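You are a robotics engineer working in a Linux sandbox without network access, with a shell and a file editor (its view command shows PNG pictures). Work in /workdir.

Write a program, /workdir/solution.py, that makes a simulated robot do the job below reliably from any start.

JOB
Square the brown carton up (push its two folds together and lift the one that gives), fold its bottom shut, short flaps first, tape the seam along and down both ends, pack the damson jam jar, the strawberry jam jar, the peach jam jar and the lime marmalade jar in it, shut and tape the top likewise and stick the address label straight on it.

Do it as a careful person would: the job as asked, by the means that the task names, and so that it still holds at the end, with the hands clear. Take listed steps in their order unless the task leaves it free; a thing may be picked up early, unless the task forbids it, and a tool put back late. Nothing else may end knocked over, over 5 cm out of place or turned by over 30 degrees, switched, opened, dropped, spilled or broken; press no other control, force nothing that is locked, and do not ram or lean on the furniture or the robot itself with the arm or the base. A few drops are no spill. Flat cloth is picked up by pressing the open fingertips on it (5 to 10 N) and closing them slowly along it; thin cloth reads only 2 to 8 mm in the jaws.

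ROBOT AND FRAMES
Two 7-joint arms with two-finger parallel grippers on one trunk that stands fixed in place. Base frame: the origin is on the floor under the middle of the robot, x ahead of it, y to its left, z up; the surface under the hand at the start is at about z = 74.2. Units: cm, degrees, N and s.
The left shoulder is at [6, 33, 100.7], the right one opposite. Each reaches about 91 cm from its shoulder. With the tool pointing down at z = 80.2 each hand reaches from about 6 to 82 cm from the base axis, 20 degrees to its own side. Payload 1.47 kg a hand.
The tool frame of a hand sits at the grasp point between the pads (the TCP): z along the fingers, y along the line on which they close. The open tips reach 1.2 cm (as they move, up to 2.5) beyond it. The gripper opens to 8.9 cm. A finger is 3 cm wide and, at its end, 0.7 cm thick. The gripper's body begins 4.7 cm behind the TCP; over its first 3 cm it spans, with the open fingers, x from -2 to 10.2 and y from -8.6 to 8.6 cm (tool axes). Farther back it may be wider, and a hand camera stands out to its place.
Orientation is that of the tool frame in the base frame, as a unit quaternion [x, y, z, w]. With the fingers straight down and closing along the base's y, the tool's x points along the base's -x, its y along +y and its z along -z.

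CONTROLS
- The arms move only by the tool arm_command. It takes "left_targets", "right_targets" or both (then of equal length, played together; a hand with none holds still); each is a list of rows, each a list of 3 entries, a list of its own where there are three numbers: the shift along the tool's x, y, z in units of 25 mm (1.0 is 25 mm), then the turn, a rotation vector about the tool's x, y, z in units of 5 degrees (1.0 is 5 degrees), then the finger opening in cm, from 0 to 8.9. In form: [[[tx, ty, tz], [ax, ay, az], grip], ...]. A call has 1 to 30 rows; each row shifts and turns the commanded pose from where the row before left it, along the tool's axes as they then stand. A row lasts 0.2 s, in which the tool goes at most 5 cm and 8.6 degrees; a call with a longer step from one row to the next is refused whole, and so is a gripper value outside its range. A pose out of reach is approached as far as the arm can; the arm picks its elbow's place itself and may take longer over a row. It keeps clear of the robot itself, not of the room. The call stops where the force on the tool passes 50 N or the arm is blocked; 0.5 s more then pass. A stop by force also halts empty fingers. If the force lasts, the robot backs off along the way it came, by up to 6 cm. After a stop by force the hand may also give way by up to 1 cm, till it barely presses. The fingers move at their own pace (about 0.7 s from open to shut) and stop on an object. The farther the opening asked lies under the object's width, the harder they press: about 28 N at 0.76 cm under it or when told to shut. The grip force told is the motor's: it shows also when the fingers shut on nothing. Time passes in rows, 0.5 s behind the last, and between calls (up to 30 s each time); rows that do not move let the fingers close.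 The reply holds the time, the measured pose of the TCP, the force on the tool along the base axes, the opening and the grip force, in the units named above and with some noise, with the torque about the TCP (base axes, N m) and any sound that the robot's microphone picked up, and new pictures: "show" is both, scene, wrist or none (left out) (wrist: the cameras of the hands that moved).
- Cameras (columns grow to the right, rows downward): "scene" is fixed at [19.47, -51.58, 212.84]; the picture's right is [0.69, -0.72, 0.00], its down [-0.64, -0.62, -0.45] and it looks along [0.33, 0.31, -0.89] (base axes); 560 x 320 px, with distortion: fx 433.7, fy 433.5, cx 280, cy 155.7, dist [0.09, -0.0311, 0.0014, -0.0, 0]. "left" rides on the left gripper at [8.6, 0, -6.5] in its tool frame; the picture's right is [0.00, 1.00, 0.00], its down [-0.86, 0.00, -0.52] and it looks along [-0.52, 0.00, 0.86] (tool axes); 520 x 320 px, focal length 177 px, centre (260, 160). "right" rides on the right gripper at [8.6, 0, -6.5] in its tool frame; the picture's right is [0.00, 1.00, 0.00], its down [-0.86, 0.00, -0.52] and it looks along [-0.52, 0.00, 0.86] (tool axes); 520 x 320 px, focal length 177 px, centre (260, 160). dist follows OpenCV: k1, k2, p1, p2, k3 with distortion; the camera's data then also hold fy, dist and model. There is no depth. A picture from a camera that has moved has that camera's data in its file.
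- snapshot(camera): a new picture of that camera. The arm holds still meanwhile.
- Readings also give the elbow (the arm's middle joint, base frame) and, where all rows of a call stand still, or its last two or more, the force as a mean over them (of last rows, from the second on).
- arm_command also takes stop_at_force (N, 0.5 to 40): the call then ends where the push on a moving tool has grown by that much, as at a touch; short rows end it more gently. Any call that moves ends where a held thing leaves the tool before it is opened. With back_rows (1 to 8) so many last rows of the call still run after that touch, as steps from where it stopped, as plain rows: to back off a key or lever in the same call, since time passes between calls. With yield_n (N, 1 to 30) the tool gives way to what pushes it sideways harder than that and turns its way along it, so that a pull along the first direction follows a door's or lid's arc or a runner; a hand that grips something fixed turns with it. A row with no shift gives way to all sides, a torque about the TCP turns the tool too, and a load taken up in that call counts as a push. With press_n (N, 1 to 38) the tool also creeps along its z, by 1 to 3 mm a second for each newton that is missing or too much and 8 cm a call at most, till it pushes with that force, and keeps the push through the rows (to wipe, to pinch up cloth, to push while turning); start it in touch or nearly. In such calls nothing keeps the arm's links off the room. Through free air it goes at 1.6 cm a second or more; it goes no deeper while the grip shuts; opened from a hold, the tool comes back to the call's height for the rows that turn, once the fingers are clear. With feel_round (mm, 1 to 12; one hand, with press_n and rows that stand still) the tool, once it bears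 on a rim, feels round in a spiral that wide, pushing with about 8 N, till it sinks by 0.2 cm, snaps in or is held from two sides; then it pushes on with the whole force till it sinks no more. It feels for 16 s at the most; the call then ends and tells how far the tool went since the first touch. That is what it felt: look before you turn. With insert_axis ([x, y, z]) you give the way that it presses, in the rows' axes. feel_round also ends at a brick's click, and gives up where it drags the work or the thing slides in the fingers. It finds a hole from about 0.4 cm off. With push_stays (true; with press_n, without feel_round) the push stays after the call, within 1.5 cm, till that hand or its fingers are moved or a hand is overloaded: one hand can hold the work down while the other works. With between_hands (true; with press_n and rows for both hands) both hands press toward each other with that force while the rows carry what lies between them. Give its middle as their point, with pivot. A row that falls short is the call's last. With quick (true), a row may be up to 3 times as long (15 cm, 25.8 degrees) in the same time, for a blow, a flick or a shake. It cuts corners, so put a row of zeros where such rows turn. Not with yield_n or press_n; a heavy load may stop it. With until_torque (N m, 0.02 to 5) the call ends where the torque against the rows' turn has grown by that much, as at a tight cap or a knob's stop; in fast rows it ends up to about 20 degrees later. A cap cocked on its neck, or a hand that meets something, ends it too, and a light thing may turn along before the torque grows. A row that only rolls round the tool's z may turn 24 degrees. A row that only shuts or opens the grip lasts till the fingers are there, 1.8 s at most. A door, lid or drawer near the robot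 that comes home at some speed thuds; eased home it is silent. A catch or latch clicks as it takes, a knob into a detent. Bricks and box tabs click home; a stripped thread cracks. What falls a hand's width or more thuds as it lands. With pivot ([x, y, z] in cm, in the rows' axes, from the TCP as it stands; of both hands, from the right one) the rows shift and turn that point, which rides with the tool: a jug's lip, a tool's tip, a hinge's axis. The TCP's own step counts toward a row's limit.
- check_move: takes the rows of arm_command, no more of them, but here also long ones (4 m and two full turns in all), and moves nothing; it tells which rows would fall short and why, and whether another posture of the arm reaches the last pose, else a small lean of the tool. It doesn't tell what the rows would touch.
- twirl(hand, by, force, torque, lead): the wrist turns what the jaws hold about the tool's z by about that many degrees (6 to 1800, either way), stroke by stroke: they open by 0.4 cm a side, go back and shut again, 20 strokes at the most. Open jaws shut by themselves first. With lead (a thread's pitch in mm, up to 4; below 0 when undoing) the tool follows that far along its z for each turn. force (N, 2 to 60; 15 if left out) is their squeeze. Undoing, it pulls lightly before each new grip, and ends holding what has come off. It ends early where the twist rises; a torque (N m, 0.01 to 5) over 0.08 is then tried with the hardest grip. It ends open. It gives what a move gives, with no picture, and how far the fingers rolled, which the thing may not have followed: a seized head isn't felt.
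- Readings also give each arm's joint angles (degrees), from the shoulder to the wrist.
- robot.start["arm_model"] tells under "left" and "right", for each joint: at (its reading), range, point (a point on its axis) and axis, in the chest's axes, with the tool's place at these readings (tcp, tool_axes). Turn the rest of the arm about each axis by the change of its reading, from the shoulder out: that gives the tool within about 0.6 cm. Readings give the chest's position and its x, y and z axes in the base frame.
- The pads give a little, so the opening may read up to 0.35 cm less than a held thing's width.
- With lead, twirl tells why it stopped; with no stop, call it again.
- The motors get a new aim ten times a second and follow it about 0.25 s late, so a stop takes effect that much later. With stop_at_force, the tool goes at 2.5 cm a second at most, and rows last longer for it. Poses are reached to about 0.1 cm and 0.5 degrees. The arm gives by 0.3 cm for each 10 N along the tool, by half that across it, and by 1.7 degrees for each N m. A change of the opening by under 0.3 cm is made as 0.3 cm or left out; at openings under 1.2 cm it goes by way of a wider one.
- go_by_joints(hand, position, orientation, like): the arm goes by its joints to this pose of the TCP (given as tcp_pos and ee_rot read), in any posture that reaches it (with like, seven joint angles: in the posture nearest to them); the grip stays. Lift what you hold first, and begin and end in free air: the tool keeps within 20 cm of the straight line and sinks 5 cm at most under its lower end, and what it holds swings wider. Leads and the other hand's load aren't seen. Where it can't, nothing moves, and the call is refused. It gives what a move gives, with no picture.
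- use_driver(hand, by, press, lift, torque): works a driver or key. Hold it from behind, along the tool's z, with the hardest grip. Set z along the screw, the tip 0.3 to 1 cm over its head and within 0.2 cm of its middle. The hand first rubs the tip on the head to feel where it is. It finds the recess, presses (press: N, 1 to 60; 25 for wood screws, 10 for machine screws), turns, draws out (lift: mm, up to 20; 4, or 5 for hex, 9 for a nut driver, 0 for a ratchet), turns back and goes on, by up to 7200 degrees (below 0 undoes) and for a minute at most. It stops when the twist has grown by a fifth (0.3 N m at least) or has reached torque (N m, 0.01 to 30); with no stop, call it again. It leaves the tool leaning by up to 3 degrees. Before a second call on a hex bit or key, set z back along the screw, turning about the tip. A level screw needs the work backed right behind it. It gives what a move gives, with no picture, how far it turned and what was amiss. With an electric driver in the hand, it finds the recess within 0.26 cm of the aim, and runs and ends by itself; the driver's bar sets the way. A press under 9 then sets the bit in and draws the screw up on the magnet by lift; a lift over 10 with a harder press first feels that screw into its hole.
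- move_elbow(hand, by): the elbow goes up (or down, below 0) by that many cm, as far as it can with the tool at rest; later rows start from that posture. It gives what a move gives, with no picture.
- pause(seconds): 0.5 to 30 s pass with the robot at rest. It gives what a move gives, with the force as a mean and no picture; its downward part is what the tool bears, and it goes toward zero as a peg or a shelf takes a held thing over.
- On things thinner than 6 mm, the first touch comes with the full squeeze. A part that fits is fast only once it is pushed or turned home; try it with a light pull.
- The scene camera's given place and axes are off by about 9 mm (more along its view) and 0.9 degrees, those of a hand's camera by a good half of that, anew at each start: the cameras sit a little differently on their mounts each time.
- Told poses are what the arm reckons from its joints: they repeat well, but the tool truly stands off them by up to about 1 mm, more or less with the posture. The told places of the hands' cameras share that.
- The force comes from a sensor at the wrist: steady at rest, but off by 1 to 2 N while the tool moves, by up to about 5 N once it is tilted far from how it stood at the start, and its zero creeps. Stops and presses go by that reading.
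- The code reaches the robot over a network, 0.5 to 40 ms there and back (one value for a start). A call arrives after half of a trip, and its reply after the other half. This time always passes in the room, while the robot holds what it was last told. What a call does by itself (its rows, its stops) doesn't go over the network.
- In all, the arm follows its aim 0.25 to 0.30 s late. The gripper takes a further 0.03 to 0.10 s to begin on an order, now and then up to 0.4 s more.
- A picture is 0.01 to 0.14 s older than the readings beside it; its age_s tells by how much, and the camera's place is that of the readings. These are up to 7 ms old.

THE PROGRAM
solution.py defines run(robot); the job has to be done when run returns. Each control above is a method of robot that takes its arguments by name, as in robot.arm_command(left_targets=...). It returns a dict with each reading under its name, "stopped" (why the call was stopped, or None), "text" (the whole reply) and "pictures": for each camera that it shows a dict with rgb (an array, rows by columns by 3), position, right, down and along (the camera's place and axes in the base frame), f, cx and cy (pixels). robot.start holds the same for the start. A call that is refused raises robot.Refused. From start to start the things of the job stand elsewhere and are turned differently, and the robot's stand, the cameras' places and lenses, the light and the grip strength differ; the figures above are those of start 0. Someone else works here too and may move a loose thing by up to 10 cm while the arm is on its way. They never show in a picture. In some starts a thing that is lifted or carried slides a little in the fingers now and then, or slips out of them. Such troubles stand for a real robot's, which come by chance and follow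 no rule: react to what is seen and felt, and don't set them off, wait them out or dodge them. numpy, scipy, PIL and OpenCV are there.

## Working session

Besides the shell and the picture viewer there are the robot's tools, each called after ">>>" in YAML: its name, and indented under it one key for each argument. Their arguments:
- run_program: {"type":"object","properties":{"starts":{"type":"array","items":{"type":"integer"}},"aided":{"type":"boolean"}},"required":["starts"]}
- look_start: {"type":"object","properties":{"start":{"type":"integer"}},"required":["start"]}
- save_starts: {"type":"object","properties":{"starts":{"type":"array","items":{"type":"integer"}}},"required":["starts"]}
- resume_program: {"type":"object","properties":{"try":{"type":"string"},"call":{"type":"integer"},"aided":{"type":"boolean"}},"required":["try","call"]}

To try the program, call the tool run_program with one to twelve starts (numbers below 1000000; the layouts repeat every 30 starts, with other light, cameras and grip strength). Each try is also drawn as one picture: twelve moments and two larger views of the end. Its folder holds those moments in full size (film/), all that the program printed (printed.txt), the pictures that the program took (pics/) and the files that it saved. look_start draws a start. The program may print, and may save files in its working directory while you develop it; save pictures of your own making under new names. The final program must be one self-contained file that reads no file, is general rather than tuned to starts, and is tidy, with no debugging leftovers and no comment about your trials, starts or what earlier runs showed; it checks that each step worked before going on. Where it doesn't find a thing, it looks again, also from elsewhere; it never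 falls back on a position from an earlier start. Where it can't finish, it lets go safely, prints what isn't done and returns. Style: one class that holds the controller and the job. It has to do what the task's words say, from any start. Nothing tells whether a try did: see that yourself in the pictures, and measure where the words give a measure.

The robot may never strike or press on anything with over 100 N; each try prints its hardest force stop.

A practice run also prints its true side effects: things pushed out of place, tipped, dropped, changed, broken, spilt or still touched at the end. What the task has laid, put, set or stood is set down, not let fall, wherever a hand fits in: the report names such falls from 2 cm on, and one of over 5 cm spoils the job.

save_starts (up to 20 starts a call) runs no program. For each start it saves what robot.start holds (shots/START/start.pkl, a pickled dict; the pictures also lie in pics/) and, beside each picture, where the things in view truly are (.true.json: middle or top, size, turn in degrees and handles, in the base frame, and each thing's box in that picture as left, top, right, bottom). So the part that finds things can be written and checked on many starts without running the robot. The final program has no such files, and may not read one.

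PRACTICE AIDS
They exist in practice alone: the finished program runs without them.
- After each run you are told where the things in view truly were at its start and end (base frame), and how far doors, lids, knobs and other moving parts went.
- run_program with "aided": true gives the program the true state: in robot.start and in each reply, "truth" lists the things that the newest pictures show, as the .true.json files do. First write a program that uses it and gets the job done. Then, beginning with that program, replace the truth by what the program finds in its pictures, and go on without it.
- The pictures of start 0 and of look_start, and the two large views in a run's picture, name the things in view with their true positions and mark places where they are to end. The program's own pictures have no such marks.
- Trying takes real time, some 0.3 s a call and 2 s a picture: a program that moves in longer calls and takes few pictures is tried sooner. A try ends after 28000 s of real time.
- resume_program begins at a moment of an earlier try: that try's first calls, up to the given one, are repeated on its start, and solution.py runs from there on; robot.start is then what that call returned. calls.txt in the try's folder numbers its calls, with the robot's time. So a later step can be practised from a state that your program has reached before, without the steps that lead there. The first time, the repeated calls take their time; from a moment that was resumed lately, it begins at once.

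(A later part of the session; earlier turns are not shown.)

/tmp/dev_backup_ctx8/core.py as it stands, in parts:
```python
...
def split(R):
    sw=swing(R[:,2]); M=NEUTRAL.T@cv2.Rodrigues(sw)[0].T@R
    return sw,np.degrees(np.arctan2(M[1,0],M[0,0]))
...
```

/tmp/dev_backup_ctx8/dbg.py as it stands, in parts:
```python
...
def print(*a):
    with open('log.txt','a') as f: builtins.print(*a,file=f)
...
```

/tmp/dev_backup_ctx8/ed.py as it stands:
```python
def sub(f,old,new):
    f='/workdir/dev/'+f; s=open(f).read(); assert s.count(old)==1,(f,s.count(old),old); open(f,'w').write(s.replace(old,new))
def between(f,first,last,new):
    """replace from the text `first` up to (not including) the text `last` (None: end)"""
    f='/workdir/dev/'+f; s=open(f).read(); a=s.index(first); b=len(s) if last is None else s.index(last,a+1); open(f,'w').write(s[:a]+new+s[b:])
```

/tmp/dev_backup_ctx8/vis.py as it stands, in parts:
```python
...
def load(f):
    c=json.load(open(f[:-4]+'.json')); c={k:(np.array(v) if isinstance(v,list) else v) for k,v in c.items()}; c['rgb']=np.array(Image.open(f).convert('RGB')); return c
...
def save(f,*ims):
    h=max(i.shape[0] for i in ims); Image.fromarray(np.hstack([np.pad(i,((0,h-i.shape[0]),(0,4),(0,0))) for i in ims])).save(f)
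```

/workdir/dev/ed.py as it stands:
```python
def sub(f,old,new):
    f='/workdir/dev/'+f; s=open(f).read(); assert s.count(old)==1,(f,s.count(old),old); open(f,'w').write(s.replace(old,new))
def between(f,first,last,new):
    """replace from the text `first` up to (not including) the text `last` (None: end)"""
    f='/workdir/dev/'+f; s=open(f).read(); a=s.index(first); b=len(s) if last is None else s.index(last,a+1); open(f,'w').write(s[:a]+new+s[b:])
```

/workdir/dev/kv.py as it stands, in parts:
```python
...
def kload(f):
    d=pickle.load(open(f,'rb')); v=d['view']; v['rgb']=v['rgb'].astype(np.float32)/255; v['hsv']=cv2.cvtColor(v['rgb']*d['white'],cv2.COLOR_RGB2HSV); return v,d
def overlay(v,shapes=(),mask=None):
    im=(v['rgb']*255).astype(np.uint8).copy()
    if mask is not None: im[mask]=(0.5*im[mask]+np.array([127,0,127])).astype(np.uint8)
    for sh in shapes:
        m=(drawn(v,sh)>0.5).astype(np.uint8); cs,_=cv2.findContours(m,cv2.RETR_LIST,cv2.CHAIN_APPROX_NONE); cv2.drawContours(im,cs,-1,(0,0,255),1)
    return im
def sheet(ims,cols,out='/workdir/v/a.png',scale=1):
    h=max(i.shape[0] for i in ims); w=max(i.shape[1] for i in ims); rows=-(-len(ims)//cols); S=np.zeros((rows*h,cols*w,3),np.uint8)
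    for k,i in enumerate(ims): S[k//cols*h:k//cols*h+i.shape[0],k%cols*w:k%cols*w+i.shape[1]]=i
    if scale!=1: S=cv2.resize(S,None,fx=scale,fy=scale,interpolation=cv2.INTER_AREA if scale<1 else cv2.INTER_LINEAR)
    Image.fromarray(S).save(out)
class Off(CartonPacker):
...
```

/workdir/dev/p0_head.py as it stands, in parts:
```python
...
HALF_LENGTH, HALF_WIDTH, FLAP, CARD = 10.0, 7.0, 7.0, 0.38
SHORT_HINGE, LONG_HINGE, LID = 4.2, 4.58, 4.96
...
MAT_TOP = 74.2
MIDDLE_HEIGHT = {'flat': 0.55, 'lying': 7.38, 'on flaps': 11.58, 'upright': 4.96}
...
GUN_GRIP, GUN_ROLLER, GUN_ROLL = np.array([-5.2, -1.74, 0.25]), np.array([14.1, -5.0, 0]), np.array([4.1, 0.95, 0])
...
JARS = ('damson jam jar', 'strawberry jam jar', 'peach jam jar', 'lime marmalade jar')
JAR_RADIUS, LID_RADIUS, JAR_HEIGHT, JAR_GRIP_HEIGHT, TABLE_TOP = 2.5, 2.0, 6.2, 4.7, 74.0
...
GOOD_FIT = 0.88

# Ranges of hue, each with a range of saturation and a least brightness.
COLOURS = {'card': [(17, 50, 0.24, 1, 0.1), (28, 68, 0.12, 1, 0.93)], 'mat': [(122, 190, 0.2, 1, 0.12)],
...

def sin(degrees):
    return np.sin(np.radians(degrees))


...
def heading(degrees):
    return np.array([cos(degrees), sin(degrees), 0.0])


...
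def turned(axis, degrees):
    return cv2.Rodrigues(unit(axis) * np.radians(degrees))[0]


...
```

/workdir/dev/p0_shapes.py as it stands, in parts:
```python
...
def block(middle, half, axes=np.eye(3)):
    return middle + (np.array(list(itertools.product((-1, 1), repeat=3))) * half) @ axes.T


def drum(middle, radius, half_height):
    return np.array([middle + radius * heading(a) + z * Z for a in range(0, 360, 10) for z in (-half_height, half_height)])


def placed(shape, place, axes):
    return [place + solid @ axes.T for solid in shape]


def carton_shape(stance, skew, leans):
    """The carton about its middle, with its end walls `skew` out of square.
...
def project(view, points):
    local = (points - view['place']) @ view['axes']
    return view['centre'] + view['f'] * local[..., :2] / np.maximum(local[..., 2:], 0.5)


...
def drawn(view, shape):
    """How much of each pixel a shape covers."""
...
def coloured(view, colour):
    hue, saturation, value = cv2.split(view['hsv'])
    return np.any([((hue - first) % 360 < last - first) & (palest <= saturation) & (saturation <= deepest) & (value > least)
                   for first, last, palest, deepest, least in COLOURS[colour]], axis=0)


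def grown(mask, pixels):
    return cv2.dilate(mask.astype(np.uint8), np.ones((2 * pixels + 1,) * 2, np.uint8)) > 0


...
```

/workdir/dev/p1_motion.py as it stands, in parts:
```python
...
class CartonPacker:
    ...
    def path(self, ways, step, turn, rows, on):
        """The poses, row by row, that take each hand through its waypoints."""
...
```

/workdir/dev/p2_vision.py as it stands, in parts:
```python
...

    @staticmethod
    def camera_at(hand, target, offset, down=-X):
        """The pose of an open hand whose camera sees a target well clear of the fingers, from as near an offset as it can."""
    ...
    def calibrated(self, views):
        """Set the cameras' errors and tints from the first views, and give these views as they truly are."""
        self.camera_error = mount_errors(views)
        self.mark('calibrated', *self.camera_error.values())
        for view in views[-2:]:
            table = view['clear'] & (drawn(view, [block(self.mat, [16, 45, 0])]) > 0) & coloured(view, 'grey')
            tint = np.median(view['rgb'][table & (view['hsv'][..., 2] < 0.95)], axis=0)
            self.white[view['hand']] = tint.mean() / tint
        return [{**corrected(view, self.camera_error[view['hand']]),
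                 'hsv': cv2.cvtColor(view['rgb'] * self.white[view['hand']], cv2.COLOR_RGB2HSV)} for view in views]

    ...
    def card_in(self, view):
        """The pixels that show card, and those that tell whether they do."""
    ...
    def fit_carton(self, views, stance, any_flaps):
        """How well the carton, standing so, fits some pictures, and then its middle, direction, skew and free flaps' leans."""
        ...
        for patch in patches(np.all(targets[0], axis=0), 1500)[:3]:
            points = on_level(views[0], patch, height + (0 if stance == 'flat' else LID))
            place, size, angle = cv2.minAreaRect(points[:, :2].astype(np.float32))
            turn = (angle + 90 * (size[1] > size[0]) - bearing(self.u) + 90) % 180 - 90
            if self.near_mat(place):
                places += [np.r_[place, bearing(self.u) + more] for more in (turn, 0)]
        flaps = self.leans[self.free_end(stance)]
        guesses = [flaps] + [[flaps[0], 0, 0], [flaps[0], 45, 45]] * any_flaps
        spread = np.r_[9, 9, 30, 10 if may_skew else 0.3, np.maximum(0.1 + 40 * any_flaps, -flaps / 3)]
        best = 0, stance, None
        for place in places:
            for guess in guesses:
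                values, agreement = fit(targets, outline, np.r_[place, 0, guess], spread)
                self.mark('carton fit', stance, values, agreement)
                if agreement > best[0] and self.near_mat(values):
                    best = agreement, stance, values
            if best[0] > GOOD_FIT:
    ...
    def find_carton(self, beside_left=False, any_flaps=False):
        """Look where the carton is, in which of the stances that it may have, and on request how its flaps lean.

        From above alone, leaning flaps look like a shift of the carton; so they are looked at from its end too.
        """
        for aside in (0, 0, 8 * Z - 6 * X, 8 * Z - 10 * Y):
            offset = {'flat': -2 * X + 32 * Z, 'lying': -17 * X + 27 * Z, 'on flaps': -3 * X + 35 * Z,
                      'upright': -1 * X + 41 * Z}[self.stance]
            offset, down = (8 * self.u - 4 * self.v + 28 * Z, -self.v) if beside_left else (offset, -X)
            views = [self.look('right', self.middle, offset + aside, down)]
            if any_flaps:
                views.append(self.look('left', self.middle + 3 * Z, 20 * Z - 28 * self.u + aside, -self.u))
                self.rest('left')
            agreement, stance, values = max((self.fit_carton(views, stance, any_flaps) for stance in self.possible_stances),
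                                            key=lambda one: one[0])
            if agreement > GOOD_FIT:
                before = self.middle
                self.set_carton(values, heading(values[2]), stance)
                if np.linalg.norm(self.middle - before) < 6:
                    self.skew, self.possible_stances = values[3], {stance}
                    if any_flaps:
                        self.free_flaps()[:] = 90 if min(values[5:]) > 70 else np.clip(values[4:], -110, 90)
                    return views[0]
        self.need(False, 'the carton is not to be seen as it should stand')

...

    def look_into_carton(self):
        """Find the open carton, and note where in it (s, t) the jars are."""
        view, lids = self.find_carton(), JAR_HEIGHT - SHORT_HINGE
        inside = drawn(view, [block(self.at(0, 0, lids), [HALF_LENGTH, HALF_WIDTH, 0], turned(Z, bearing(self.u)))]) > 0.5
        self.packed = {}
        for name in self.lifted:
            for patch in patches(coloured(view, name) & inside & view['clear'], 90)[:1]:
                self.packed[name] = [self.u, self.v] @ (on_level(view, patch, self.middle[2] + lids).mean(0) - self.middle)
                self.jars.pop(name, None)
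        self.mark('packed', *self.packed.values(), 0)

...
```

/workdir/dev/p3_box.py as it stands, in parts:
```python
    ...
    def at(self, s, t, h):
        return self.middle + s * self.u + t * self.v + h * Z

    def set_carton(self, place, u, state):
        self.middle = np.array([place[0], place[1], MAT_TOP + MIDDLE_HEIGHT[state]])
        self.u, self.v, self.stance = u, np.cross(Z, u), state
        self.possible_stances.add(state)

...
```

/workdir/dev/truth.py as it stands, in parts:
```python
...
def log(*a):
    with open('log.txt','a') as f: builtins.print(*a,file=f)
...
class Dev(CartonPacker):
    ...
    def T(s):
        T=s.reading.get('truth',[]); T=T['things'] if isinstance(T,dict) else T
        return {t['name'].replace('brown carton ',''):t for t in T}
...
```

```bash
cd /workdir && R=runs/068_start46; sed -n '/^3[3-9][0-9] /p' $R/log.txt | sed -n '1,40p' | sed -E 's/ L\[.* R\[/ R[/' | cut -c1-150; R=runs/068_start48; sed -n '/^34[0-9] /,/^42[0-9] /p' $R/log.txt | grep -v " fit " | sed -E 's/ L\[.* R\[/ R[/; s/^ +.*\| /    /' | cut -c1-190 | head -40
```

```text
331 carton fit upright [ 60.03 -22.04 -49.74  -0.34  -0.13 -14.16 -13.31] 0.84
331 carton fit upright [  59.21  -20.34 -139.48    0.74    0.33  -10.69  -61.74] 0.82
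331 carton fit upright [ 60.08 -22.06 -49.1   -0.06  -0.12 -13.3  -11.38] 0.85
333 carton fit upright [ 61.18 -21.38 -45.49  -1.     0.01 -25.84   1.05] 0.89
333 packed [-4.58  3.51] [4.51 2.46] 0
333 DONE packing the strawberry jam jar R[-8.5,-8.7,38.4] F[-0.1,-0.6,-0.4] w8.9 [-33,-31,36,111,18,70,0]
336 fit peach jam jar [64.92 18.15] 0.84
336 fit lime marmalade jar [62.98  5.06] 0.87
339 jar gripped R[-0.2,-21.1,33.6] F[-0.7,-0.1,-0.5] w8.9 [-4,-13,0,102,0,90,-4]
343 jar down R[-0.2,-21.1,33.6] F[-0.8,-0.1,-0.4] w8.9 [-4,-13,0,102,0,90,-4]
350 fit peach jam jar [56.63 11.93] 0.87
350 fit lime marmalade jar [63.04  5.03] 0.94
353 jar gripped R[-27.0,20.1,-2.8] F[-0.8,-0.1,-0.3] w5.0 [30,54,18,66,-17,61,8]
355 over carton R[-0.4,-2.8,16.9] F[-0.8,0.1,-2.2] w5.0 [-9,20,18,88,3,79,-36]
356 jar down R[-4.2,-2.9,-1.5] F[-0.6,0.2,-0.4] w5.0 [-6,28,17,109,2,50,-35]
362 carton fit upright [ 59.36 -21.76 -55.11  -0.16  -0.14  -8.68 -23.17] 0.82
362 carton fit upright [ 58.81 -19.58  39.15   0.94  -0.01 -59.68  -7.63] 0.83
362 carton fit upright [ 59.75 -21.49 -54.78  -0.53  -0.15 -13.9  -16.73] 0.82
364 carton fit upright [ 60.44 -21.06 -43.73   0.82  -0.22 -25.77 -34.07] 0.88
364 carton fit upright [  60.27  -20.5  -135.11    0.29   -0.12  -23.66  -36.42] 0.84
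364 carton fit upright [ 60.56 -20.91 -43.91  -0.01  -0.2  -27.44 -33.48] 0.88
366 carton fit upright [ 59.63 -21.95 -52.66  -1.45   0.01 -11.61 -18.77] 0.84
366 carton fit upright [  59.18  -19.89 -136.89    1.08    0.08   -7.1   -70.34] 0.86
366 carton fit upright [ 60.03 -21.78 -49.19  -0.8   -0.01 -16.95 -18.39] 0.84
368 carton fit upright [ 60.79 -20.85 -44.2   -0.05  -0.22 -29.6  -31.12] 0.88
368 carton fit upright [ 60.61 -21.03 -43.21  -0.04  -0.27 -28.23 -37.82] 0.87
368 carton fit upright [ 60.4  -21.23 -44.21  -0.66  -0.1  -24.56 -42.14] 0.88
368 TROUBLE the carton is not to be seen as it should stand R[0.9,-10.4,39.1] F[-1.3,-0.0,0.3] w8.9 [-6,-10,4,96,12,77,-1]
374 carton fit upright [ 59.78 -21.46 -53.71  -0.41  -0.15 -16.75 -28.92] 0.82
374 carton fit upright [ 59.19 -19.47  40.19   0.79  -0.23 -66.38  -8.66] 0.85
374 carton fit upright [ 60.74 -20.7  -52.56  -1.11  -0.08 -31.89 -15.81] 0.82
376 carton fit upright [ 59.65 -21.5  -58.3   -1.7   -0.18 -11.33 -22.27] 0.82
376 carton fit upright [ 59.42 -20.06  33.43   0.65   0.07 -82.63 -16.79] 0.81
376 carton fit upright [ 60.14 -21.09 -58.72  -1.18  -0.27 -17.87 -16.28] 0.82
378 carton fit upright [ 61.19 -20.82 -49.48  -0.58  -0.01 -31.02  -5.41] 0.83
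378 carton fit upright [  59.02  -19.77 -137.99    0.85    0.03   -4.22  -69.03] 0.84
378 carton fit upright [ 60.3  -21.62 -46.58  -0.06  -0.01 -22.33 -12.05] 0.84
380 carton fit upright [ 60.81 -20.94 -43.34   0.11  -0.23 -31.26 -33.88] 0.87
380 carton fit upright [ 61.07 -19.56 -24.8    0.78  -0.19 -41.75 -72.45] 0.76
380 carton fit upright [ 60.7  -20.93 -43.35   0.21  -0.25 -30.61 -34.38] 0.88
340 jar gripped R[-3.5,-16.4,33.6] F[-1.0,-0.4,-0.1] w8.9 [-4,-13,0,102,0,90,-4]
344 jar down R[-3.5,-16.4,33.6] F[-1.0,-0.5,-0.1] w8.9 [-4,-13,0,102,0,90,-4]
    bc[-0.2,6.7,-0.3] djj[-4.2,3.3,-1.2] sjj[5.0,2.0,-1.2] pjj[-4.7,-3.6,-1.2] lw[-10.0,-0.7,-0.3] baw[0.3,-7.7,-0.3] -50.0
354 jar gripped R[-25.3,10.9,-2.8] F[-1.2,-0.8,-0.5] w5.0 [19,33,15,103,-12,44,-21]
356 over carton R[-0.4,-2.9,16.9] F[-0.6,-0.7,-1.8] w5.0 [-6,17,6,91,7,78,-41]
357 jar down R[-3.1,-2.8,4.4] F[-0.4,-0.3,-1.0] w5.0 [-4,20,7,107,8,58,-41]
    bc[-0.2,6.7,-0.3] djj[-4.2,3.3,-1.2] pjj[-4.7,-3.6,-1.2] lmj[-2.9,-2.6,5.1] lw[-10.0,-0.7,-0.3] rw[10.3,-0.3,-0.3] None
358 TROUBLE a jar did not get down to its place R[-3.1,-2.8,4.4] F[-0.4,-0.3,-1.0] w5.0 [-4,20,7,107,8,58,-41]
      true [60.7,-28.9,78.9] -50.2 wall 88.9
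367 packed [-4.27  3.31] [4.84 2.1 ] [1.2  5.98] 0
368 over carton R[-0.4,-2.8,17.0] F[-0.9,-0.5,-2.0] w5.0 [-2,16,1,92,9,78,-40]
369 jar down R[-3.0,-2.8,4.5] F[-0.3,-0.8,0.0] w5.0 [0,20,2,108,10,58,-42]
    bc[-0.2,6.8,-0.3] djj[-4.1,3.4,-1.2] sjj[5.1,2.2,-1.2] pjj[-4.5,-3.5,-1.2] lmj[-2.8,-2.7,5.1] baw[0.5,-7.6,-0.3] lw[-10.0,-0.7,-0.3] -50.0
370 TROUBLE a jar did not get down to its place R[-3.0,-2.8,4.5] F[-0.3,-0.8,0.0] w5.0 [0,20,2,108,10,58,-42]
      true [60.7,-28.9,78.9] -50.2 wall 88.9
379 packed [-4.67  4.52] [4.49 4.81] [ 5.7  -5.67] 0
380 over carton R[-0.4,-2.7,17.2] F[-1.0,-0.2,-1.7] w5.0 [1,10,-3,99,11,75,-33]
381 jar down R[-3.1,-2.9,4.6] F[-0.6,-0.8,-1.5] w5.0 [2,15,-1,114,13,55,-35]
    bc[-1.3,8.6,-0.3] djj[-4.5,4.6,-1.2] sjj[4.7,4.9,-1.2] pjj[-3.8,-2.3,-1.2] lmj[-2.9,-2.8,5.3] baw[1.9,-5.4,-0.3] lw[-9.6,-0.4,-0.3] -50.0
382 TROUBLE a jar did not get down to its place R[-3.1,-2.9,4.6] F[-0.6,-0.8,-1.5] w5.0 [2,15,-1,114,13,55,-35]
391 packed [-4.28  3.9 ] [4.8  2.92] [-4.4 -2.8] 0
392 over carton R[0.4,-2.8,17.1] F[-1.0,-0.4,-2.0] w4.2 [4,4,2,110,-12,59,-23]
393 jar down R[4.0,-2.8,0.2] F[-0.5,-0.3,-0.9] w4.2 [2,21,0,118,-16,34,-21]
    bc[-0.3,7.5,-0.3] djj[-4.1,4.0,-1.2] sjj[5.1,3.0,-1.2] pjj[-4.4,-2.9,-1.2] lmj[4.3,-3.1,-1.0] rw[10.4,0.9,-0.3] lw[-9.9,-0.2,-0.3] -50.0
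      true [60.7,-28.9,78.9] -50.2 wall 88.9
401 packed [-4.28  3.59] [4.83 2.27] [ 4.25 -3.81] [1.07 6.46] 0
401 DONE packing the lime marmalade jar R[-4.3,-6.0,31.1] F[-0.5,-0.3,-0.4] w8.9 [2,-15,3,113,-1,63,5]
403 pinched R[-0.1,-8.7,7.1] F[-1.5,0.3,-5.2] w0.3 [6,-2,-14,141,54,28,-2]
      true [61.0,-26.2,78.9] -47.0 wall 88.9
409 short ready R[13.5,0.5,9.0] F[-0.8,-0.0,-0.3] w0.0 [-2,32,-3,83,5,61,42]
410 short over R[5.3,0.5,4.0] F[-1.8,-1.2,2.8] w0.0 [2,25,-1,102,5,48,48]
413 short released R[7.3,0.4,18.7] F[-0.9,-0.3,-0.7] w0.0 [1,20,-2,85,4,70,48]
    bc[-0.6,7.8,-0.3] djj[-4.5,4.4,-1.2] sjj[4.8,3.3,-1.2] pjj[-4.8,-2.7,-1.2] lmj[4.4,-2.7,-1.2] rw[10.1,1.3,-0.3] lw[-10.3,0.1,-0.3] baw[0.4,-6.4,-0.3] -47.0
```

```bash
cd /workdir && python3 - <<'E'
exec(open('dev/kv.py').read())
ims=[]
for f in ('068_start46/k362','068_start46/k364','068_start48/k367','068_start48/k401'):
    v,d=kload('runs/'+f+'_right.pkl'); o=Off(d); card,counts=o.card_in(v)
    ims.append(overlay(v)[:,100:420]); ims.append(overlay(v,mask=card if '46' in f else coloured(v,JARS[2]))[:,100:420])
sheet(ims,4,scale=1)
E
```

```text
(no output)
```

View /workdir/v/a.png

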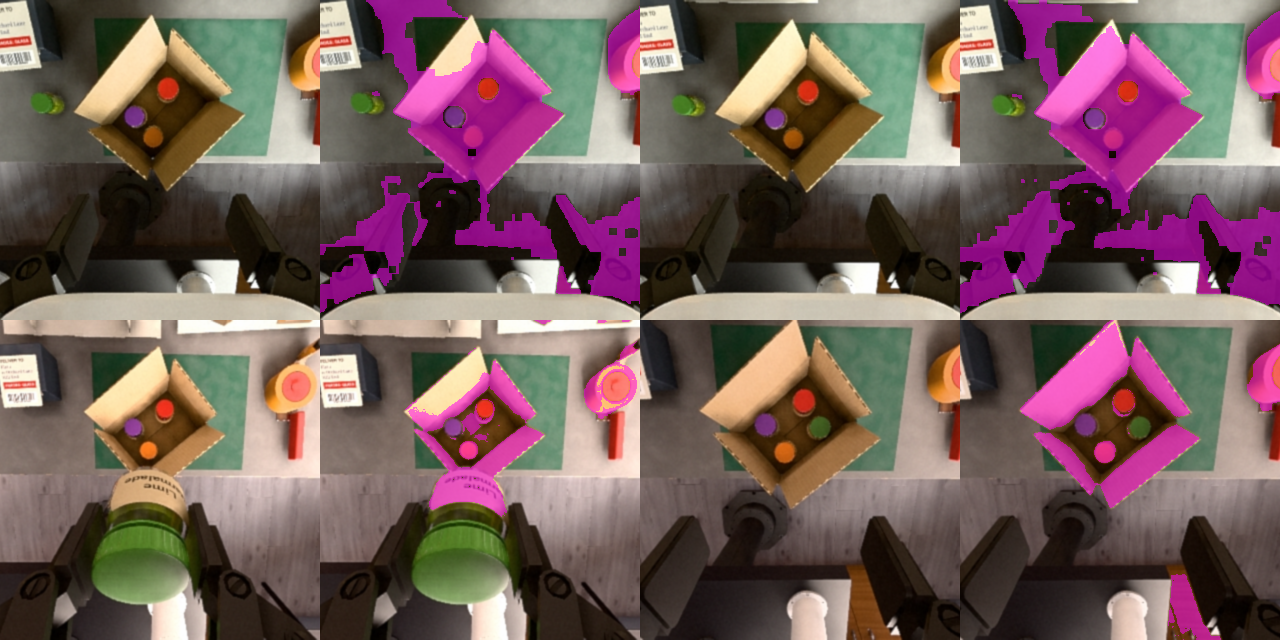

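```bash
cd /workdir && cat > dev/cardbench.py <<'E'
exec(open('/workdir/dev/kv.py').read())
import re,os
def cases(pat='0[5-9]*'):
    """views used for the carton, with the geometry that was accepted for them"""
    out=[]
    for R in sorted(glob.glob('/workdir/runs/'+pat)):
        if not os.path.exists(R+'/log.txt'): continue
        fits={}
        for l in open(R+'/log.txt'):
            m=re.match(r'(\d+) carton fit ([a-z ]+) \[(.*)\] ([\d.]+)',l)
            if m:
                v=np.array(m[3].split(),float); n=int(m[1])
                if len(v)==7 and float(m[4])>fits.get(n,(0,))[0]: fits[n]=(float(m[4]),m[2],v)
        for n,(a,stance,v) in sorted(fits.items()):
            f=R+'/k%03d_right.pkl'%n
            if os.path.exists(f): out.append((f,a,stance,v))
    return out
def shape_of(d,stance,v):
    leans=np.array(d['box'][3],float).copy(); leans[int(stance=='upright')]=v[4:]
    return placed(carton_shape(stance,v[3],leans),np.r_[v[:2],MAT_TOP+MIDDLE_HEIGHT[stance]],turned(Z,v[2]))
if __name__=='__main__':
    C=cases(); print(len(C),len({c[0].split('start')[1].split('/')[0] for c in C}))
    P=[];N=[]; rng=np.random.default_rng(0)
    for k,(f,a,stance,v) in enumerate(C):
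        view,d=kload(f)
        if a<0.93:
            if '068_start46' in f and stance=='upright' and d['box'][3][1,1]<-20 and int(f[-13:-10])>325: v=np.r_[60.8,-20.9,-43.3,0,0,-33,-28]
            else: continue
        m=drawn(view,shape_of(d,stance,v))>0.5
        pos=~grown(~m,4)&view['clear']; neg=grown(m,25)&~grown(m,4)&view['clear']
        if d['gun']: neg&=drawn(view,placed([drum(GUN_ROLL,6,3)],d['gun'][0],turned(Z,d['gun'][1])))==0
        if stance=='upright': pos&=drawn(view,[block(np.r_[v[:2],81],[8,5.5,0],turned(Z,v[2]))])==0
        for L,mask in ((P,pos&grown(~m,15)),(N,neg)):
            x=view['hsv'][mask]
            if len(x)>300: L.append(np.c_[x[rng.choice(len(x),300)],np.full(300,int(f.split('start')[1].split('/')[0]))])
    P,N=np.vstack(P),np.vstack(N); np.savez('/tmp/card.npz',P=P,N=N); print(len(P),len(N))
E
python3 dev/cardbench.py; python3 - <<'E'
import numpy as np,cv2
from PIL import Image
d=np.load('/tmp/card.npz'); P,N=d['P'],d['N']
def plot(ix,iy,rx,ry,sel):
    im=np.zeros((300,400,3))
    for ch,D in ((0,P),(1,N)):
        D=D[sel(D)]; H=np.histogram2d(D[:,iy],D[:,ix],[150,200],[ry,rx])[0][::-1]; im[...,ch]=cv2.resize(np.clip(np.log1p(H)/5,0,1),(400,300),interpolation=0)
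    im[::30,:,2]=0.6; im[:,::40,2]=0.6
    return (im*255).astype(np.uint8)
S=np.hstack([plot(2,1,(0,1),(0,1),lambda D:(D[:,0]>10)&(D[:,0]<70)),plot(2,0,(0,1),(0,100),lambda D:D[:,1]>0.15),plot(1,0,(0,1),(0,100),lambda D:D[:,2]>0.85)])
Image.fromarray(S).save('/workdir/v/a.png')
E
```

```text
533 18
119100 119100
```

View /workdir/v/a.png

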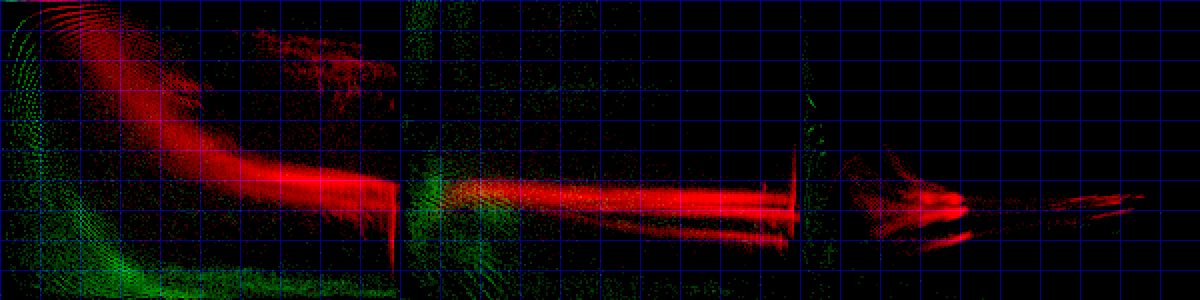

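```bash
cd /workdir && grep -n "coloured(" dev/p*.py | cut -c1-170; python3 - <<'E'
exec(open('dev/ed.py').read())
between('p0_head.py',"# Ranges of hue, each","\n\ndef sin(",'''# Ranges of hue, each with a least saturation, chroma and brightness.
COLOURS = {'card': [(12, 52, 0, 0.115, 0), (28, 70, 0, 0.08, 0.93)], 'mat': [(122, 190, 0.2, 0, 0.12)],
           'red': [(-15, 15, 0.45, 0.1, 0), (-20, 8, 0.2, 0, 0.9)],
           'damson jam jar': [(255, 335, 0.33, 0, 0.12), (255, 335, 0.2, 0, 0.65)],
           'strawberry jam jar': [(-15, 10, 0.36, 0, 0.12), (-15, 8, 0.2, 0, 0.75)],
           'peach jam jar': [(11, 27, 0.25, 0, 0.4), (27, 32.5, 0.5, 0, 0.4), (32.5, 42, 0.5, 0, 0.93)],
           'lime marmalade jar': [(58, 120, 0.33, 0, 0.28), (70, 130, 0.14, 0, 0.6)]}
''')
between('p0_shapes.py',"    return np.any([((hue - first)","def grown(",'''    return np.any([((hue - first) % 360 < last - first) & (saturation >= palest) & (saturation * value >= chroma) & (value > least)
                   for first, last, palest, chroma, least in COLOURS[colour]], axis=0)


def colourless(view):
    return (view['hsv'][..., 1] < 0.24) & (view['hsv'][..., 2] > 0.12)


''')
s=open('dev/p2_vision.py').read().replace("coloured(view, 'grey')","colourless(view)"); open('dev/p2_vision.py','w').write(s)
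E
cat > dev/cardfit.py <<'E'
exec(open('/workdir/dev/cardbench.py').read().split("if __name__")[0])
from multiprocessing import Pool
cv2.setNumThreads(1)
class Quiet(Off):
    def mark(s,*a): pass
def one(c):
    f,a,stance,v=c; view,d=kload(f); o=Quiet(d); o.leans=np.array(o.leans,float)
    g,_,w=o.fit_carton([view],stance,False); T=d['truth']; e=None
    if 'left wall' in T and 'right wall' in T and stance!='flat' and w is not None:
        t=(np.array(T['left wall']['centre'])+T['right wall']['centre'])[:2]/2; e=np.linalg.norm(w[:2]-t),np.linalg.norm(v[:2]-t)
    return g,w,e
if __name__=='__main__':
    C=cases(sys.argv[1]); R=Pool().map(one,C)
    for st in ('flat','lying','on flaps','upright'):
        I=[i for i,c in enumerate(C) if c[2]==st]; E=np.array([R[i][2] for i in I if R[i][2] and R[i][0]>.88 and C[i][1]>.88]+[(0,0)])
        print(st,len(I),'old',np.percentile([C[i][1] for i in I],[2,5,10,50]),'new',np.percentile([R[i][0] for i in I],[2,5,10,50]),'err new',np.percentile(E[:,0],[50,90,100]),'old',np.percentile(E[:,1],[50,90,100]))
    for c,r in zip(C,R):
        if r[0]<0.93 or (r[2] and r[2][0]>0.6): print(c[0][14:-10],c[2],c[1],'%.2f'%r[0],r[2] and np.round(r[2],1),end=' | ')
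E
nproc; OMP_NUM_THREADS=1 python3 dev/cardfit.py '06[3-8]*'
```

```text
dev/p0_shapes.py:82:def coloured(view, colour):
dev/p2_vision.py:73:            table = view['clear'] & (drawn(view, [block(self.mat, [16, 45, 0])]) > 0) & coloured(view, 'grey')
dev/p2_vision.py:82:        green = [on_level(view, patch, MAT_TOP) for patch in patches(coloured(view, 'mat'), 300)]
dev/p2_vision.py:86:        covered = grown(coloured(view, 'card') | coloured(view, 'red'), 2)
dev/p2_vision.py:87:        values, _ = fit([(coloured(view, 'mat'), view['clear'] & ~covered)],
dev/p2_vision.py:100:        card = grown(~grown(~coloured(view, 'card'), 1), 1)
dev/p2_vision.py:172:        red = coloured(view, 'red')
dev/p2_vision.py:206:        values, agreement = fit([(coloured(view, 'red'), counts)], outline, [GUN_SAG, 0, 0], [10, 2, 0.3])
dev/p2_vision.py:220:        seen, counts, found = coloured(view, name), view['clear'], []
dev/p2_vision.py:248:            for patch in patches(coloured(view, name) & inside & view['clear'], 90)[:1]:
dev/p2_vision.py:257:        for patch in patches(grown(coloured(view, 'red'), 2), 80)[:8]:
dev/p2_vision.py:272:            paper = coloured(view, 'grey') & (value > 0.62 * np.percentile(value[outline(guess)[0] > 0], 80))
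2
flat 66 old [0.94 0.94 0.95 0.96] new [0.94 0.95 0.95 0.97] err new [0. 0. 0.] old [0. 0. 0.]
lying 41 old [0.92 0.93 0.93 0.96] new [0.92 0.94 0.94 0.97] err new [0.18 0.31 0.4 ] old [0.2  0.34 0.39]
on flaps 180 old [0.13 0.82 0.87 0.96] new [0.   0.88 0.9  0.97] err new [0.13 0.2  0.27] old [0.15 0.23 0.34]
upright 245 old [0.8  0.82 0.85 0.95] new [0.81 0.87 0.92 0.96] err new [0.18 0.41 7.05] old [0.21 0.42 7.29]
066_start62/k079 on flaps 0.89 0.90 None | 066_start62/k177 on flaps 0.9 0.90 [0.2 0.2] | 066_start62/k179 on flaps 0.9 0.91 [0.1 0.1] | 066_start62/k187 on flaps 0.9 0.90 [0.2 0.1] | 066_start62/k196 on flaps 0.9 0.90 [0.2 0.2] | 066_start62/k198 on flaps 0.9 0.90 [0.2 0.1] | 066_start62/k207 on flaps 0.9 0.90 [0.2 0.1] | 066_start62/k209 on flaps 0.91 0.90 [0.2 0.2] | 066_start62/k218 on flaps 0.91 0.90 [0.2 0.2] | 066_start62/k220 on flaps 0.9 0.90 [0.1 0.1] | 066_start63/k079 on flaps 0.87 0.91 [0.2 0.2] | 066_start63/k081 on flaps 0.88 0.91 None | 066_start63/k083 on flaps 0.86 0.90 None | 066_start63/k085 on flaps 0.81 0.90 None | 066_start63/k093 on flaps 0.92 0.92 None | 066_start63/k301 upright 0.8 0.88 [2.2 0.4] | 066_start63/k303 upright 0.91 0.92 [0.3 0.2] | 066_start63/k332 upright 0.9 0.90 [0.1 0.4] | 066_start63/k341 upright 0.9 0.91 [0.3 0.2] | 066_start63/k350 upright 0.9 0.89 [0.2 0.2] | 066_start63/k359 upright 0.87 0.91 [0.2 1.5] | 066_start63/k363 upright 0.9 0.89 [0.7 0.2] | 066_start64/k066 on flaps 0.91 0.92 [0.2 0.2] | 066_start64/k081 on flaps 0.87 0.88 [0.2 0.3] | 066_start64/k083 on flaps 0.86 0.88 [0.3 0.3] | 066_start64/k085 on flaps 0.87 0.88 [0.2 0.2] | 066_start64/k087 on flaps 0.86 0.88 [0.3 0.4] | 066_start64/k095 on flaps 0.93 0.88 [0.3 0.8] | 066_start64/k276 lying 0.92 0.92 [0.2 0.2] | 066_start64/k291 upright 0.91 0.93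 [0.2 0.2] | 066_start65/k091 on flaps 0.87 0.90 None | 066_start65/k093 on flaps 0.87 0.91 None | 066_start65/k095 on flaps 0.88 0.91 None | 066_start65/k097 on flaps 0.87 0.89 None | 066_start65/k105 on flaps 0.88 0.90 None | 066_start67/k079 on flaps 0.92 0.93 None | 066_start67/k177 on flaps 0.45 0.00 None | 066_start67/k179 on flaps 0.01 0.00 None | 066_start67/k181 on flaps 0.47 0.00 None | 066_start67/k189 on flaps 0.03 0.00 None | 066_start67/k195 on flaps 0.15 0.00 None | 066_start67/k207 on flaps 0.06 0.00 None | 066_start67/k209 on flaps 0.11 0.00 None | 066_start68/k079 on flaps 0.91 0.92 [0.1 0.2] | 066_start72/k079 on flaps 0.92 0.93 None | 066_start88/k087 on flaps 0.91 0.93 None | 066_start88/k298 upright 0.86 0.87 [0.9 1. ] | 066_start88/k300 upright 0.86 0.87 [1. 1.] | 066_start88/k302 upright 0.8 0.82 [1.2 1.2] | 066_start88/k304 upright 0.87 0.87 None | 066_start88/k312 upright 0.86 0.87 [0.9 1. ] | 066_start88/k314 upright 0.86 0.86 [1. 1.] | 066_start88/k316 upright 0.81 0.82 [1.2 1.2] | 066_start88/k318 upright 0.87 0.88 None | 066_start88/k326 upright 0.86 0.87 [0.9 1. ] | 066_start88/k328 upright 0.85 0.86 [1. 1.] | 066_start88/k330 upright 0.81 0.82 [1.2 1.2] | 066_start88/k332 upright 0.87 0.88 None | 067_start39/k092 on flaps 0.96 0.93 [0.3 0.2] | 067_start39/k482 upright 0.75 0.73 [4.9 5. ] | 067_start39/k484 upright 0.75 0.74 [5.2 5.1] | 067_start39/k486 upright 0.74 0.71 None | 067_start39/k488 upright 0.76 0.75 [3.9 3.9] | 067_start39/k494 upright 0.95 0.74 [5.1 7.1] | 067_start39/k508 upright 0.94 0.95 [7.1 7.3] | 067_start39/k522 upright 0.96 0.95 [7.1 0.4] | 067_start39/k524 upright 0.97 0.93 [6.1 0.8] | 067_start40/k052 lying 0.92 0.92 [0.3 0.4] | 067_start40/k087 on flaps 0.94 0.89 None | 067_start40/k283 upright 0.95 0.95 [0.6 0.2] |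 067_start40/k467 upright 0.93 0.93 None | 067_start40/k565 upright 0.93 0.92 [0.2 0.2] | 067_start40/k606 upright 0.91 0.92 None | 067_start44/k097 on flaps 0.94 0.93 [0.1 0.2] | 067_start46/k086 on flaps 0.89 0.93 None | 067_start47/k376 upright 0.96 0.95 [0.6 0.1] | 068_start47/k300 upright 0.97 0.97 [0.6 0.3] | 068_start48/k363 upright 0.87 0.95 [0.9 1.9] | 068_start53/k378 upright 0.96 0.96 [0.8 0.3] | 
```

```bash
cd /workdir && for R in runs/068_start{46,47,48,51,52,53}; do grep -B3 -A1 "^      flaps" $R/log.txt | awk '/carton fit/{if($NF>best){best=$NF; L=$0}} /^      flaps/{gsub(/ flap/,""); gsub(/(front|back|left|right) bottom=(89|90)[.0-9]* ?/,""); F=$0} /true/{print L, $0; print "        " F; best=0} /^--/{best=0}' | tr -s ' ' | cut -c1-170; done
```

```text
90 carton fit on flaps [ 62.35 -21.41 -42.17 -1.81 64.63 1.61 -2.92] 0.89 true [62.3,-21.8,85.8] -42.4 wall 88.8
 s front bottom=0.1 left bottom=60.3 back bottom=0.0 right bottom=62.7 left top=0.0 front top=-0.4
468 carton fit upright [ 60.98 -20.84 -43.62 -1.64 57.74 -31.4 -29.96] 0.88 true [61.1,-20.9,78.9] -43.2 wall 88.2
 s back top=-33.4 left top=50.4 front top=-27.3 right top=54.2 
96 carton fit on flaps [ 62.22 -21.32 -41.94 0.63 61.79 -1.84 0.67] 0.92 true [62.2,-21.2,85.8] -42.4 wall 89.9
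 s front bottom=-0.6 left bottom=60.4 back bottom=0.0 right bottom=62.7 left top=0.0 front top=-0.2
400 carton fit upright [ 62.05 -21.37 -41.57 -0.37 55.97 -31.12 -30.75] 0.94 true [62.0,-21.2,78.9] -41.6 wall 88.6
 s back top=-33.1 left top=51.5 front top=-27.5 right top=53.1 
90 carton fit on flaps [ 61.26 -29.56 -49.83 -1.17 62.34 -0.69 -0.07] 0.94 true [61.3,-29.6,85.8] -50.2 wall 88.5
 s front bottom=0.1 left bottom=61.1 back bottom=0.0 right bottom=61.8 front top=0.1 left top=-0.0
441 carton fit upright [ 60.79 -26.16 -48.31 -1.66 55. -26.87 -22.83] 0.9 true [61.0,-26.2,78.9] -47.0 wall 89.0
 s back top=-28.8 right top=52.7 left top=51.6 front top=-29.4
92 carton fit on flaps [ 61.24 -18.21 -38.33 -2.18 66.41 -0.55 -0.82] 0.93 true [61.2,-18.3,85.8] -38.8 wall 89.7
 s front bottom=0.1 left bottom=61.2 back bottom=0.0 right bottom=62.3 left top=-0.0 front top=-0.2
401 carton fit upright [ 59.93 -18.17 -40.46 -1.1 56.2 -27.75 -30.84] 0.93 true [60.2,-17.9,78.9] -39.6 wall 89.1
 s back top=-34.0 left top=52.3 front top=-27.4 right top=53.7 
96 carton fit on flaps [ 64.33 -20.21 -40.64 -1.1 62.86 0.16 0.53] 0.94 true [64.3,-20.2,85.8] -40.6 wall 89.8
 s front bottom=-0.1 left bottom=60.1 back bottom=0.0 right bottom=61.9 left top=0.0 front top=-0.1
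396 carton fit upright [ 63.14 -19.47 -43.65 -0.82 55.66 -27.49 -27.43] 0.93 true [63.4,-19.4,78.9] -43.2 wall 88.7
 s back top=-33.1 left top=51.8 front top=-27.2 right top=54.0 
97 carton fit on flaps [ 60.97 -18.15 -38.98 0.58 62.55 -0.83 0.36] 0.94 true [61.1,-18.1,85.8] -39.4 wall 91.1
 s front bottom=0.1 left bottom=60.6 back bottom=0.0 right bottom=66.5 left top=0.0 front top=-0.2
390 carton fit upright [ 60.48 -18.13 -39.34 -0.33 55.06 -32.46 -28.65] 0.94 true [60.6,-18.1,78.9] -39.4 wall 89.6
 s back top=-33.6 left top=51.4 front top=-27.1 right top=53.6 
```

```bash
cd /workdir && python3 - <<'E'
exec(open('dev/cardbench.py').read().split("if __name__")[0])
class Quiet(Off):
    def mark(s,*a): pass
ims=[]
for run,ns in (('068_start46',(90,468)),('068_start47',(96,400)),('068_start48',(90,441)),('068_start51',(92,401)),('068_start52',(96,396))):
  for n in ns:
    l=[f for f in glob.glob(f'runs/{run}/k*_left.pkl') if n-6<int(f.split('/k')[1][:3])<=n][0]; r=[f for f in glob.glob(f'runs/{run}/k*_right.pkl') if n-8<int(f.split('/k')[1][:3])<=n][0]
    (v,d),(w,e)=kload(r),kload(l); o=Quiet(d); o.leans=np.array(o.leans,float); g,st,val=o.fit_carton([v,w],d['box'][2],True); print(run,n,'%.2f'%g,val)
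    if run[-2:] in('46','48'): ims.append(overlay(w,[shape_of(d,st,val)],o.card_in(w)[0]))
sheet(ims,2,scale=1)
E
```

```text
068_start46 90 0.92 [ 62.34 -21.63 -42.72  -1.35  61.2    0.7   -1.88]
068_start46 468 0.94 [ 61.31 -20.66 -42.73  -0.69  58.05 -37.27 -24.5 ]
068_start47 96 0.91 [ 62.3  -21.28 -41.97  -0.84  60.68  -0.95  -0.78]
068_start47 400 0.93 [ 62.05 -21.36 -41.43  -0.18  54.77 -30.82 -29.14]
068_start48 90 0.93 [ 61.27 -29.56 -49.82  -1.82  61.26  -1.35  -1.06]
068_start48 441 0.96 [ 60.83 -26.3  -47.66  -0.58  55.   -26.65 -36.24]
068_start51 92 0.92 [ 61.12 -18.42 -38.72  -0.51  61.59  -2.39   1.22]
068_start51 401 0.93 [ 60.03 -18.1  -40.12  -0.56  56.1  -29.3  -31.21]
068_start52 96 0.94 [ 64.31 -20.26 -40.78  -1.08  62.89  -0.42   0.49]
068_start52 396 0.93 [ 63.17 -19.53 -43.43  -0.71  55.79 -28.04 -30.08]
```

View /workdir/v/a.png

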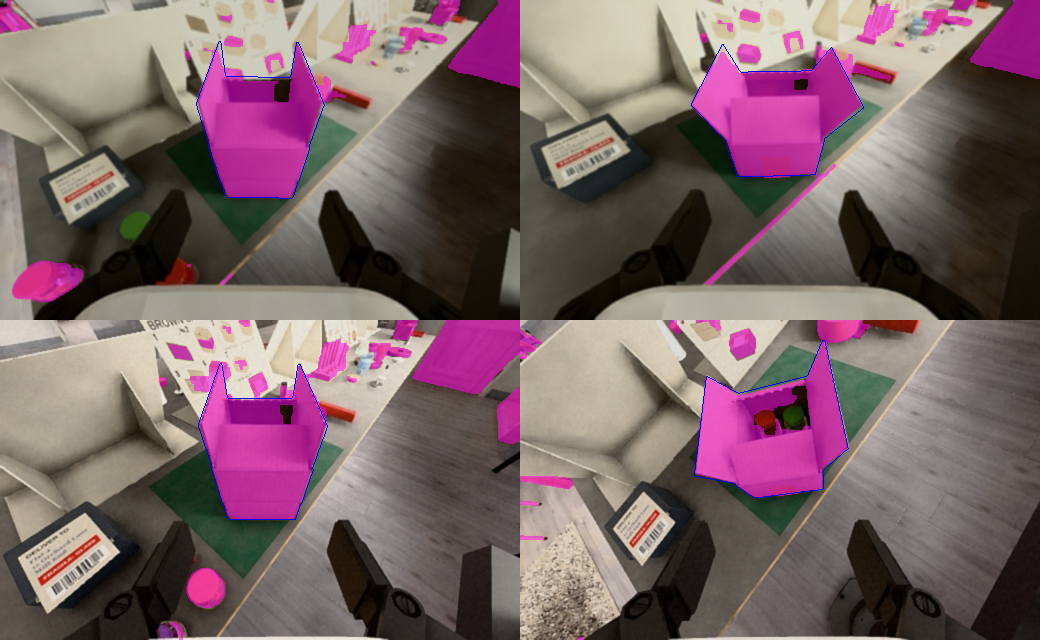

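```bash
cd /workdir && python3 - <<'E'
exec(open('dev/ed.py').read())
between('p2_vision.py',"    def look_into_carton(self","    @staticmethod\n    def stripes",'''    def jar_in_carton(self, view, name):
        """Where in the carton (s, t) a disc as large as a lid shows a jar's colour more vividly than all round it; or None."""
        grid = np.stack(np.meshgrid(np.arange(-55, 56), np.arange(-40, 41)), axis=-1) / 5
        pixels = np.float32(project(view, self.at(grid[..., :1], grid[..., 1:], JAR_HEIGHT - SHORT_HINGE)) - 0.5)
        chroma = np.float32(coloured(view, name) * view['clear'] * view['hsv'][..., 1] * view['hsv'][..., 2])
        radius = np.linalg.norm(grid[25:-25, 40:-40], axis=-1)
        disc, ring = (cv2.filter2D(cv2.remap(chroma, pixels, None, cv2.INTER_LINEAR), -1, area / area.sum())
                      for area in (radius < LID_RADIUS - 0.3, (radius > LID_RADIUS + 0.3) & (radius < 3)))
        contrast = (disc - ring) / (disc + 0.1) * (abs(grid) < [HALF_LENGTH - 2, HALF_WIDTH - 2]).all(-1)
        self.mark('lid ' + name, grid.reshape(-1, 2)[contrast.argmax()], contrast.max())
        return grid.reshape(-1, 2)[contrast.argmax()] if contrast.max() > 0.35 else None

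    def look_into_carton(self, any_flaps=False):
        """Find the open carton, and note where in it the jars are."""
        view = self.find_carton(any_flaps=any_flaps)
        found = {name: self.jar_in_carton(view, name) for name in self.lifted if not self.held or name != self.held[1]}
        self.packed = {name: place for name, place in found.items() if place is not None}
        self.jars = {name: place for name, place in self.jars.items() if name not in self.packed}

''')
sub('p2_vision.py',"np.maximum(0.1 + 40 * any_flaps, -flaps / 3)]","[0.1 + 40 * any_flaps] * 3]")
sub('p2_vision.py',"            if agreement > GOOD_FIT:\n","            if agreement > GOOD_FIT - 0.03 * any_flaps:\n")
E
cat > dev/lidbench.py <<'E'
exec(open('/workdir/dev/cardbench.py').read().split("if __name__")[0])
class Rec(Off):
    def mark(s,tag,*a): s.last=a
rows={n:[] for n in JARS}
for f,a,stance,v in cases(sys.argv[1]):
    if stance!='upright' or a<0.88: continue
    view,d=kload(f)
    if d['box'][3][1,0]>20 or d['box'][3][1,1]>-10: continue
    o=Rec(d); o.possible_stances=set(); o.set_carton(v,heading(v[2]),stance)
    for n in JARS:
        T=d['truth'].get(n); inside=None
        if T is not None:
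            st=np.array([o.u,o.v])@(T['centre']-o.middle); inside=st if (abs(st)<[10,7]).all() and T['centre'][2]<79 else False
        o.jar_in_carton(view,n); p,c=o.last
        rows[n].append((c,inside,p,f[14:-10]))
for n,R in rows.items():
    pos=sorted([(round(float(c),2),round(float(np.linalg.norm(p-i)),1),f) for c,i,p,f in R if i is not None and i is not False]); neg=sorted([(round(float(c),2),f) for c,i,p,f in R if i is False])[::-1]; unk=sorted([(round(float(c),2),f) for c,i,p,f in R if i is None])
    print(n,len(pos),len(neg),len(unk),'\n  weakest',pos[:3],'worst err',sorted(pos,key=lambda x:-x[1])[:2],'\n  strongest false',neg[:3],'\n  unknown in the middle',[u for u in unk if 0.2<u[0]<0.55][:6])
E
python3 dev/lidbench.py '06[0-8]*'
```

```text
damson jam jar 83 18 0 
  weakest [(0.72, 0.2, '067_start39/k333'), (0.72, 0.2, '067_start39/k347'), (0.73, 0.1, '066_start64/k338')] worst err [(0.73, 0.3, '068_start46/k368'), (0.74, 0.3, '068_start53/k335')] 
  strongest false [(0.0, '068_start53/k291'), (0.0, '068_start52/k298'), (0.0, '068_start51/k288')] 
  unknown in the middle []
strawberry jam jar 60 41 0 
  weakest [(0.84, 0.1, '066_start68/k310'), (0.84, 0.2, '068_start53/k349'), (0.85, 0.0, '067_start40/k361')] worst err [(0.87, 0.5, '068_start46/k333'), (0.86, 0.4, '068_start48/k379')] 
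  strongest false [(0.1, '067_start46/k459'), (0.08, '067_start40/k297'), (0.08, '066_start63/k287')] 
  unknown in the middle []
peach jam jar 38 63 0 
  weakest [(0.81, 0.2, '067_start39/k347'), (0.81, 0.6, '068_start48/k367'), (0.82, 0.1, '068_start46/k368')] worst err [(0.81, 0.6, '068_start48/k367'), (0.83, 0.5, '068_start48/k379')] 
  strongest false [(0.66, '068_start48/k306'), (0.65, '068_start48/k320'), (0.62, '066_start63/k287')] 
  unknown in the middle []
lime marmalade jar 16 85 0 
  weakest [(0.66, 0.3, '068_start48/k401'), (0.66, 0.5, '067_start41/k374'), (0.67, 0.2, '068_start48/k408')] worst err [(0.66, 0.5, '067_start41/k374'), (0.69, 0.5, '068_start51/k389')] 
  strongest false [(0.0, '068_start53/k349'), (0.0, '068_start53/k335'), (0.0, '068_start53/k317')] 
  unknown in the middle []
```

```bash
cd /workdir && echo old; OMP_NUM_THREADS=1 python3 dev/jarbench.py '06[3-8]*' 2>&1 | tail -12 | cut -c1-330; python3 - <<'E'
exec(open('dev/ed.py').read())
sub('p0_head.py',"[(11, 27, 0.25, 0, 0.4), (27, 32.5, 0.5, 0, 0.4), (32.5, 42, 0.5, 0, 0.93)]","[(11, 33, 0.55, 0.3, 0), (11, 27, 0.25, 0, 0.93), (27, 42, 0.5, 0, 0.93)]")
E
echo new; OMP_NUM_THREADS=1 python3 dev/jarbench.py '06[3-8]*' 2>&1 | tail -12 | cut -c1-330; python3 dev/lidbench.py '06[0-8]*' | grep -A2 peach
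```

```text
old
WRONG 067_start41/k021_right.pkl damso [58.84 -1.67 77.1 ] [58.6 -0.4 77.1] 0.95
miss  067_start44/k303_right.pkl lime  [54.8 11.4 77.1] 0.00
miss  067_start44/k332_right.pkl lime  [54.8 11.4 77.1] 0.00
WRONG 067_start46/k431_right.pkl damso [52.87 15.25 77.1 ] [52.9 14.3 77.1] 0.90
miss  067_start47/k290_right.pkl straw [48.9  4.5 77.1] 0.00
WRONG 068_start41/k021_right.pkl damso [58.83 -1.61 77.1 ] [58.6 -0.4 77.1] 0.95
miss  068_start47/k302_right.pkl straw [48.9  4.5 77.1] 0.00
miss  068_start48/k294_right.pkl peach [53.  -6.3 77.1] 0.10
miss  068_start48/k308_right.pkl peach [53.  -6.3 77.1] 0.00
WRONG 068_start51/k022_right.pkl lime  [61.24  8.57 77.1 ] [60.8  7.7 77.1] 0.92
miss  068_start51/k291_left.pkl straw [53.1 12.2 77.1] 0.00
WRONG 068_start51/k334_left.pkl lime  [62.92 10.69 77.1 ] [60.8  7.7 77.1] 0.71
new
miss  067_start47/k290_right.pkl straw [48.9  4.5 77.1] 0.00
WRONG 068_start41/k021_right.pkl damso [58.83 -1.61 77.1 ] [58.6 -0.4 77.1] 0.95
miss  068_start47/k302_right.pkl straw [48.9  4.5 77.1] 0.00
miss  068_start48/k294_right.pkl peach [53.  -6.3 77.1] 0.00
miss  068_start48/k308_right.pkl peach [53.  -6.3 77.1] 0.00
WRONG 068_start51/k022_right.pkl lime  [61.24  8.57 77.1 ] [60.8  7.7 77.1] 0.92
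miss  068_start51/k291_left.pkl straw [53.1 12.2 77.1] 0.00
WRONG 068_start51/k334_left.pkl lime  [62.92 10.69 77.1 ] [60.8  7.7 77.1] 0.71
miss  068_start51/k348_right.pkl peach [54.  10.1 77.1] 0.31
miss  068_start52/k329_left.pkl peach [70.6 21.1 77.1] 0.09
miss  068_start52/k343_right.pkl peach [59.3  8.1 77.1] 0.38
WRONG 068_start53/k337_right.pkl peach [51.34  9.6  77.1 ] [50.4  8.8 77.1] 0.72
peach jam jar 38 63 0 
  weakest [(0.77, 0.9, '068_start48/k367'), (0.79, 0.2, '068_start48/k334'), (0.8, 0.1, '068_start48/k408')] worst err [(0.77, 0.9, '068_start48/k367'), (0.81, 0.7, '068_start48/k379')] 
  strongest false [(0.65, '068_start48/k292'), (0.58, '068_start48/k306'), (0.58, '066_start63/k273')] 
```

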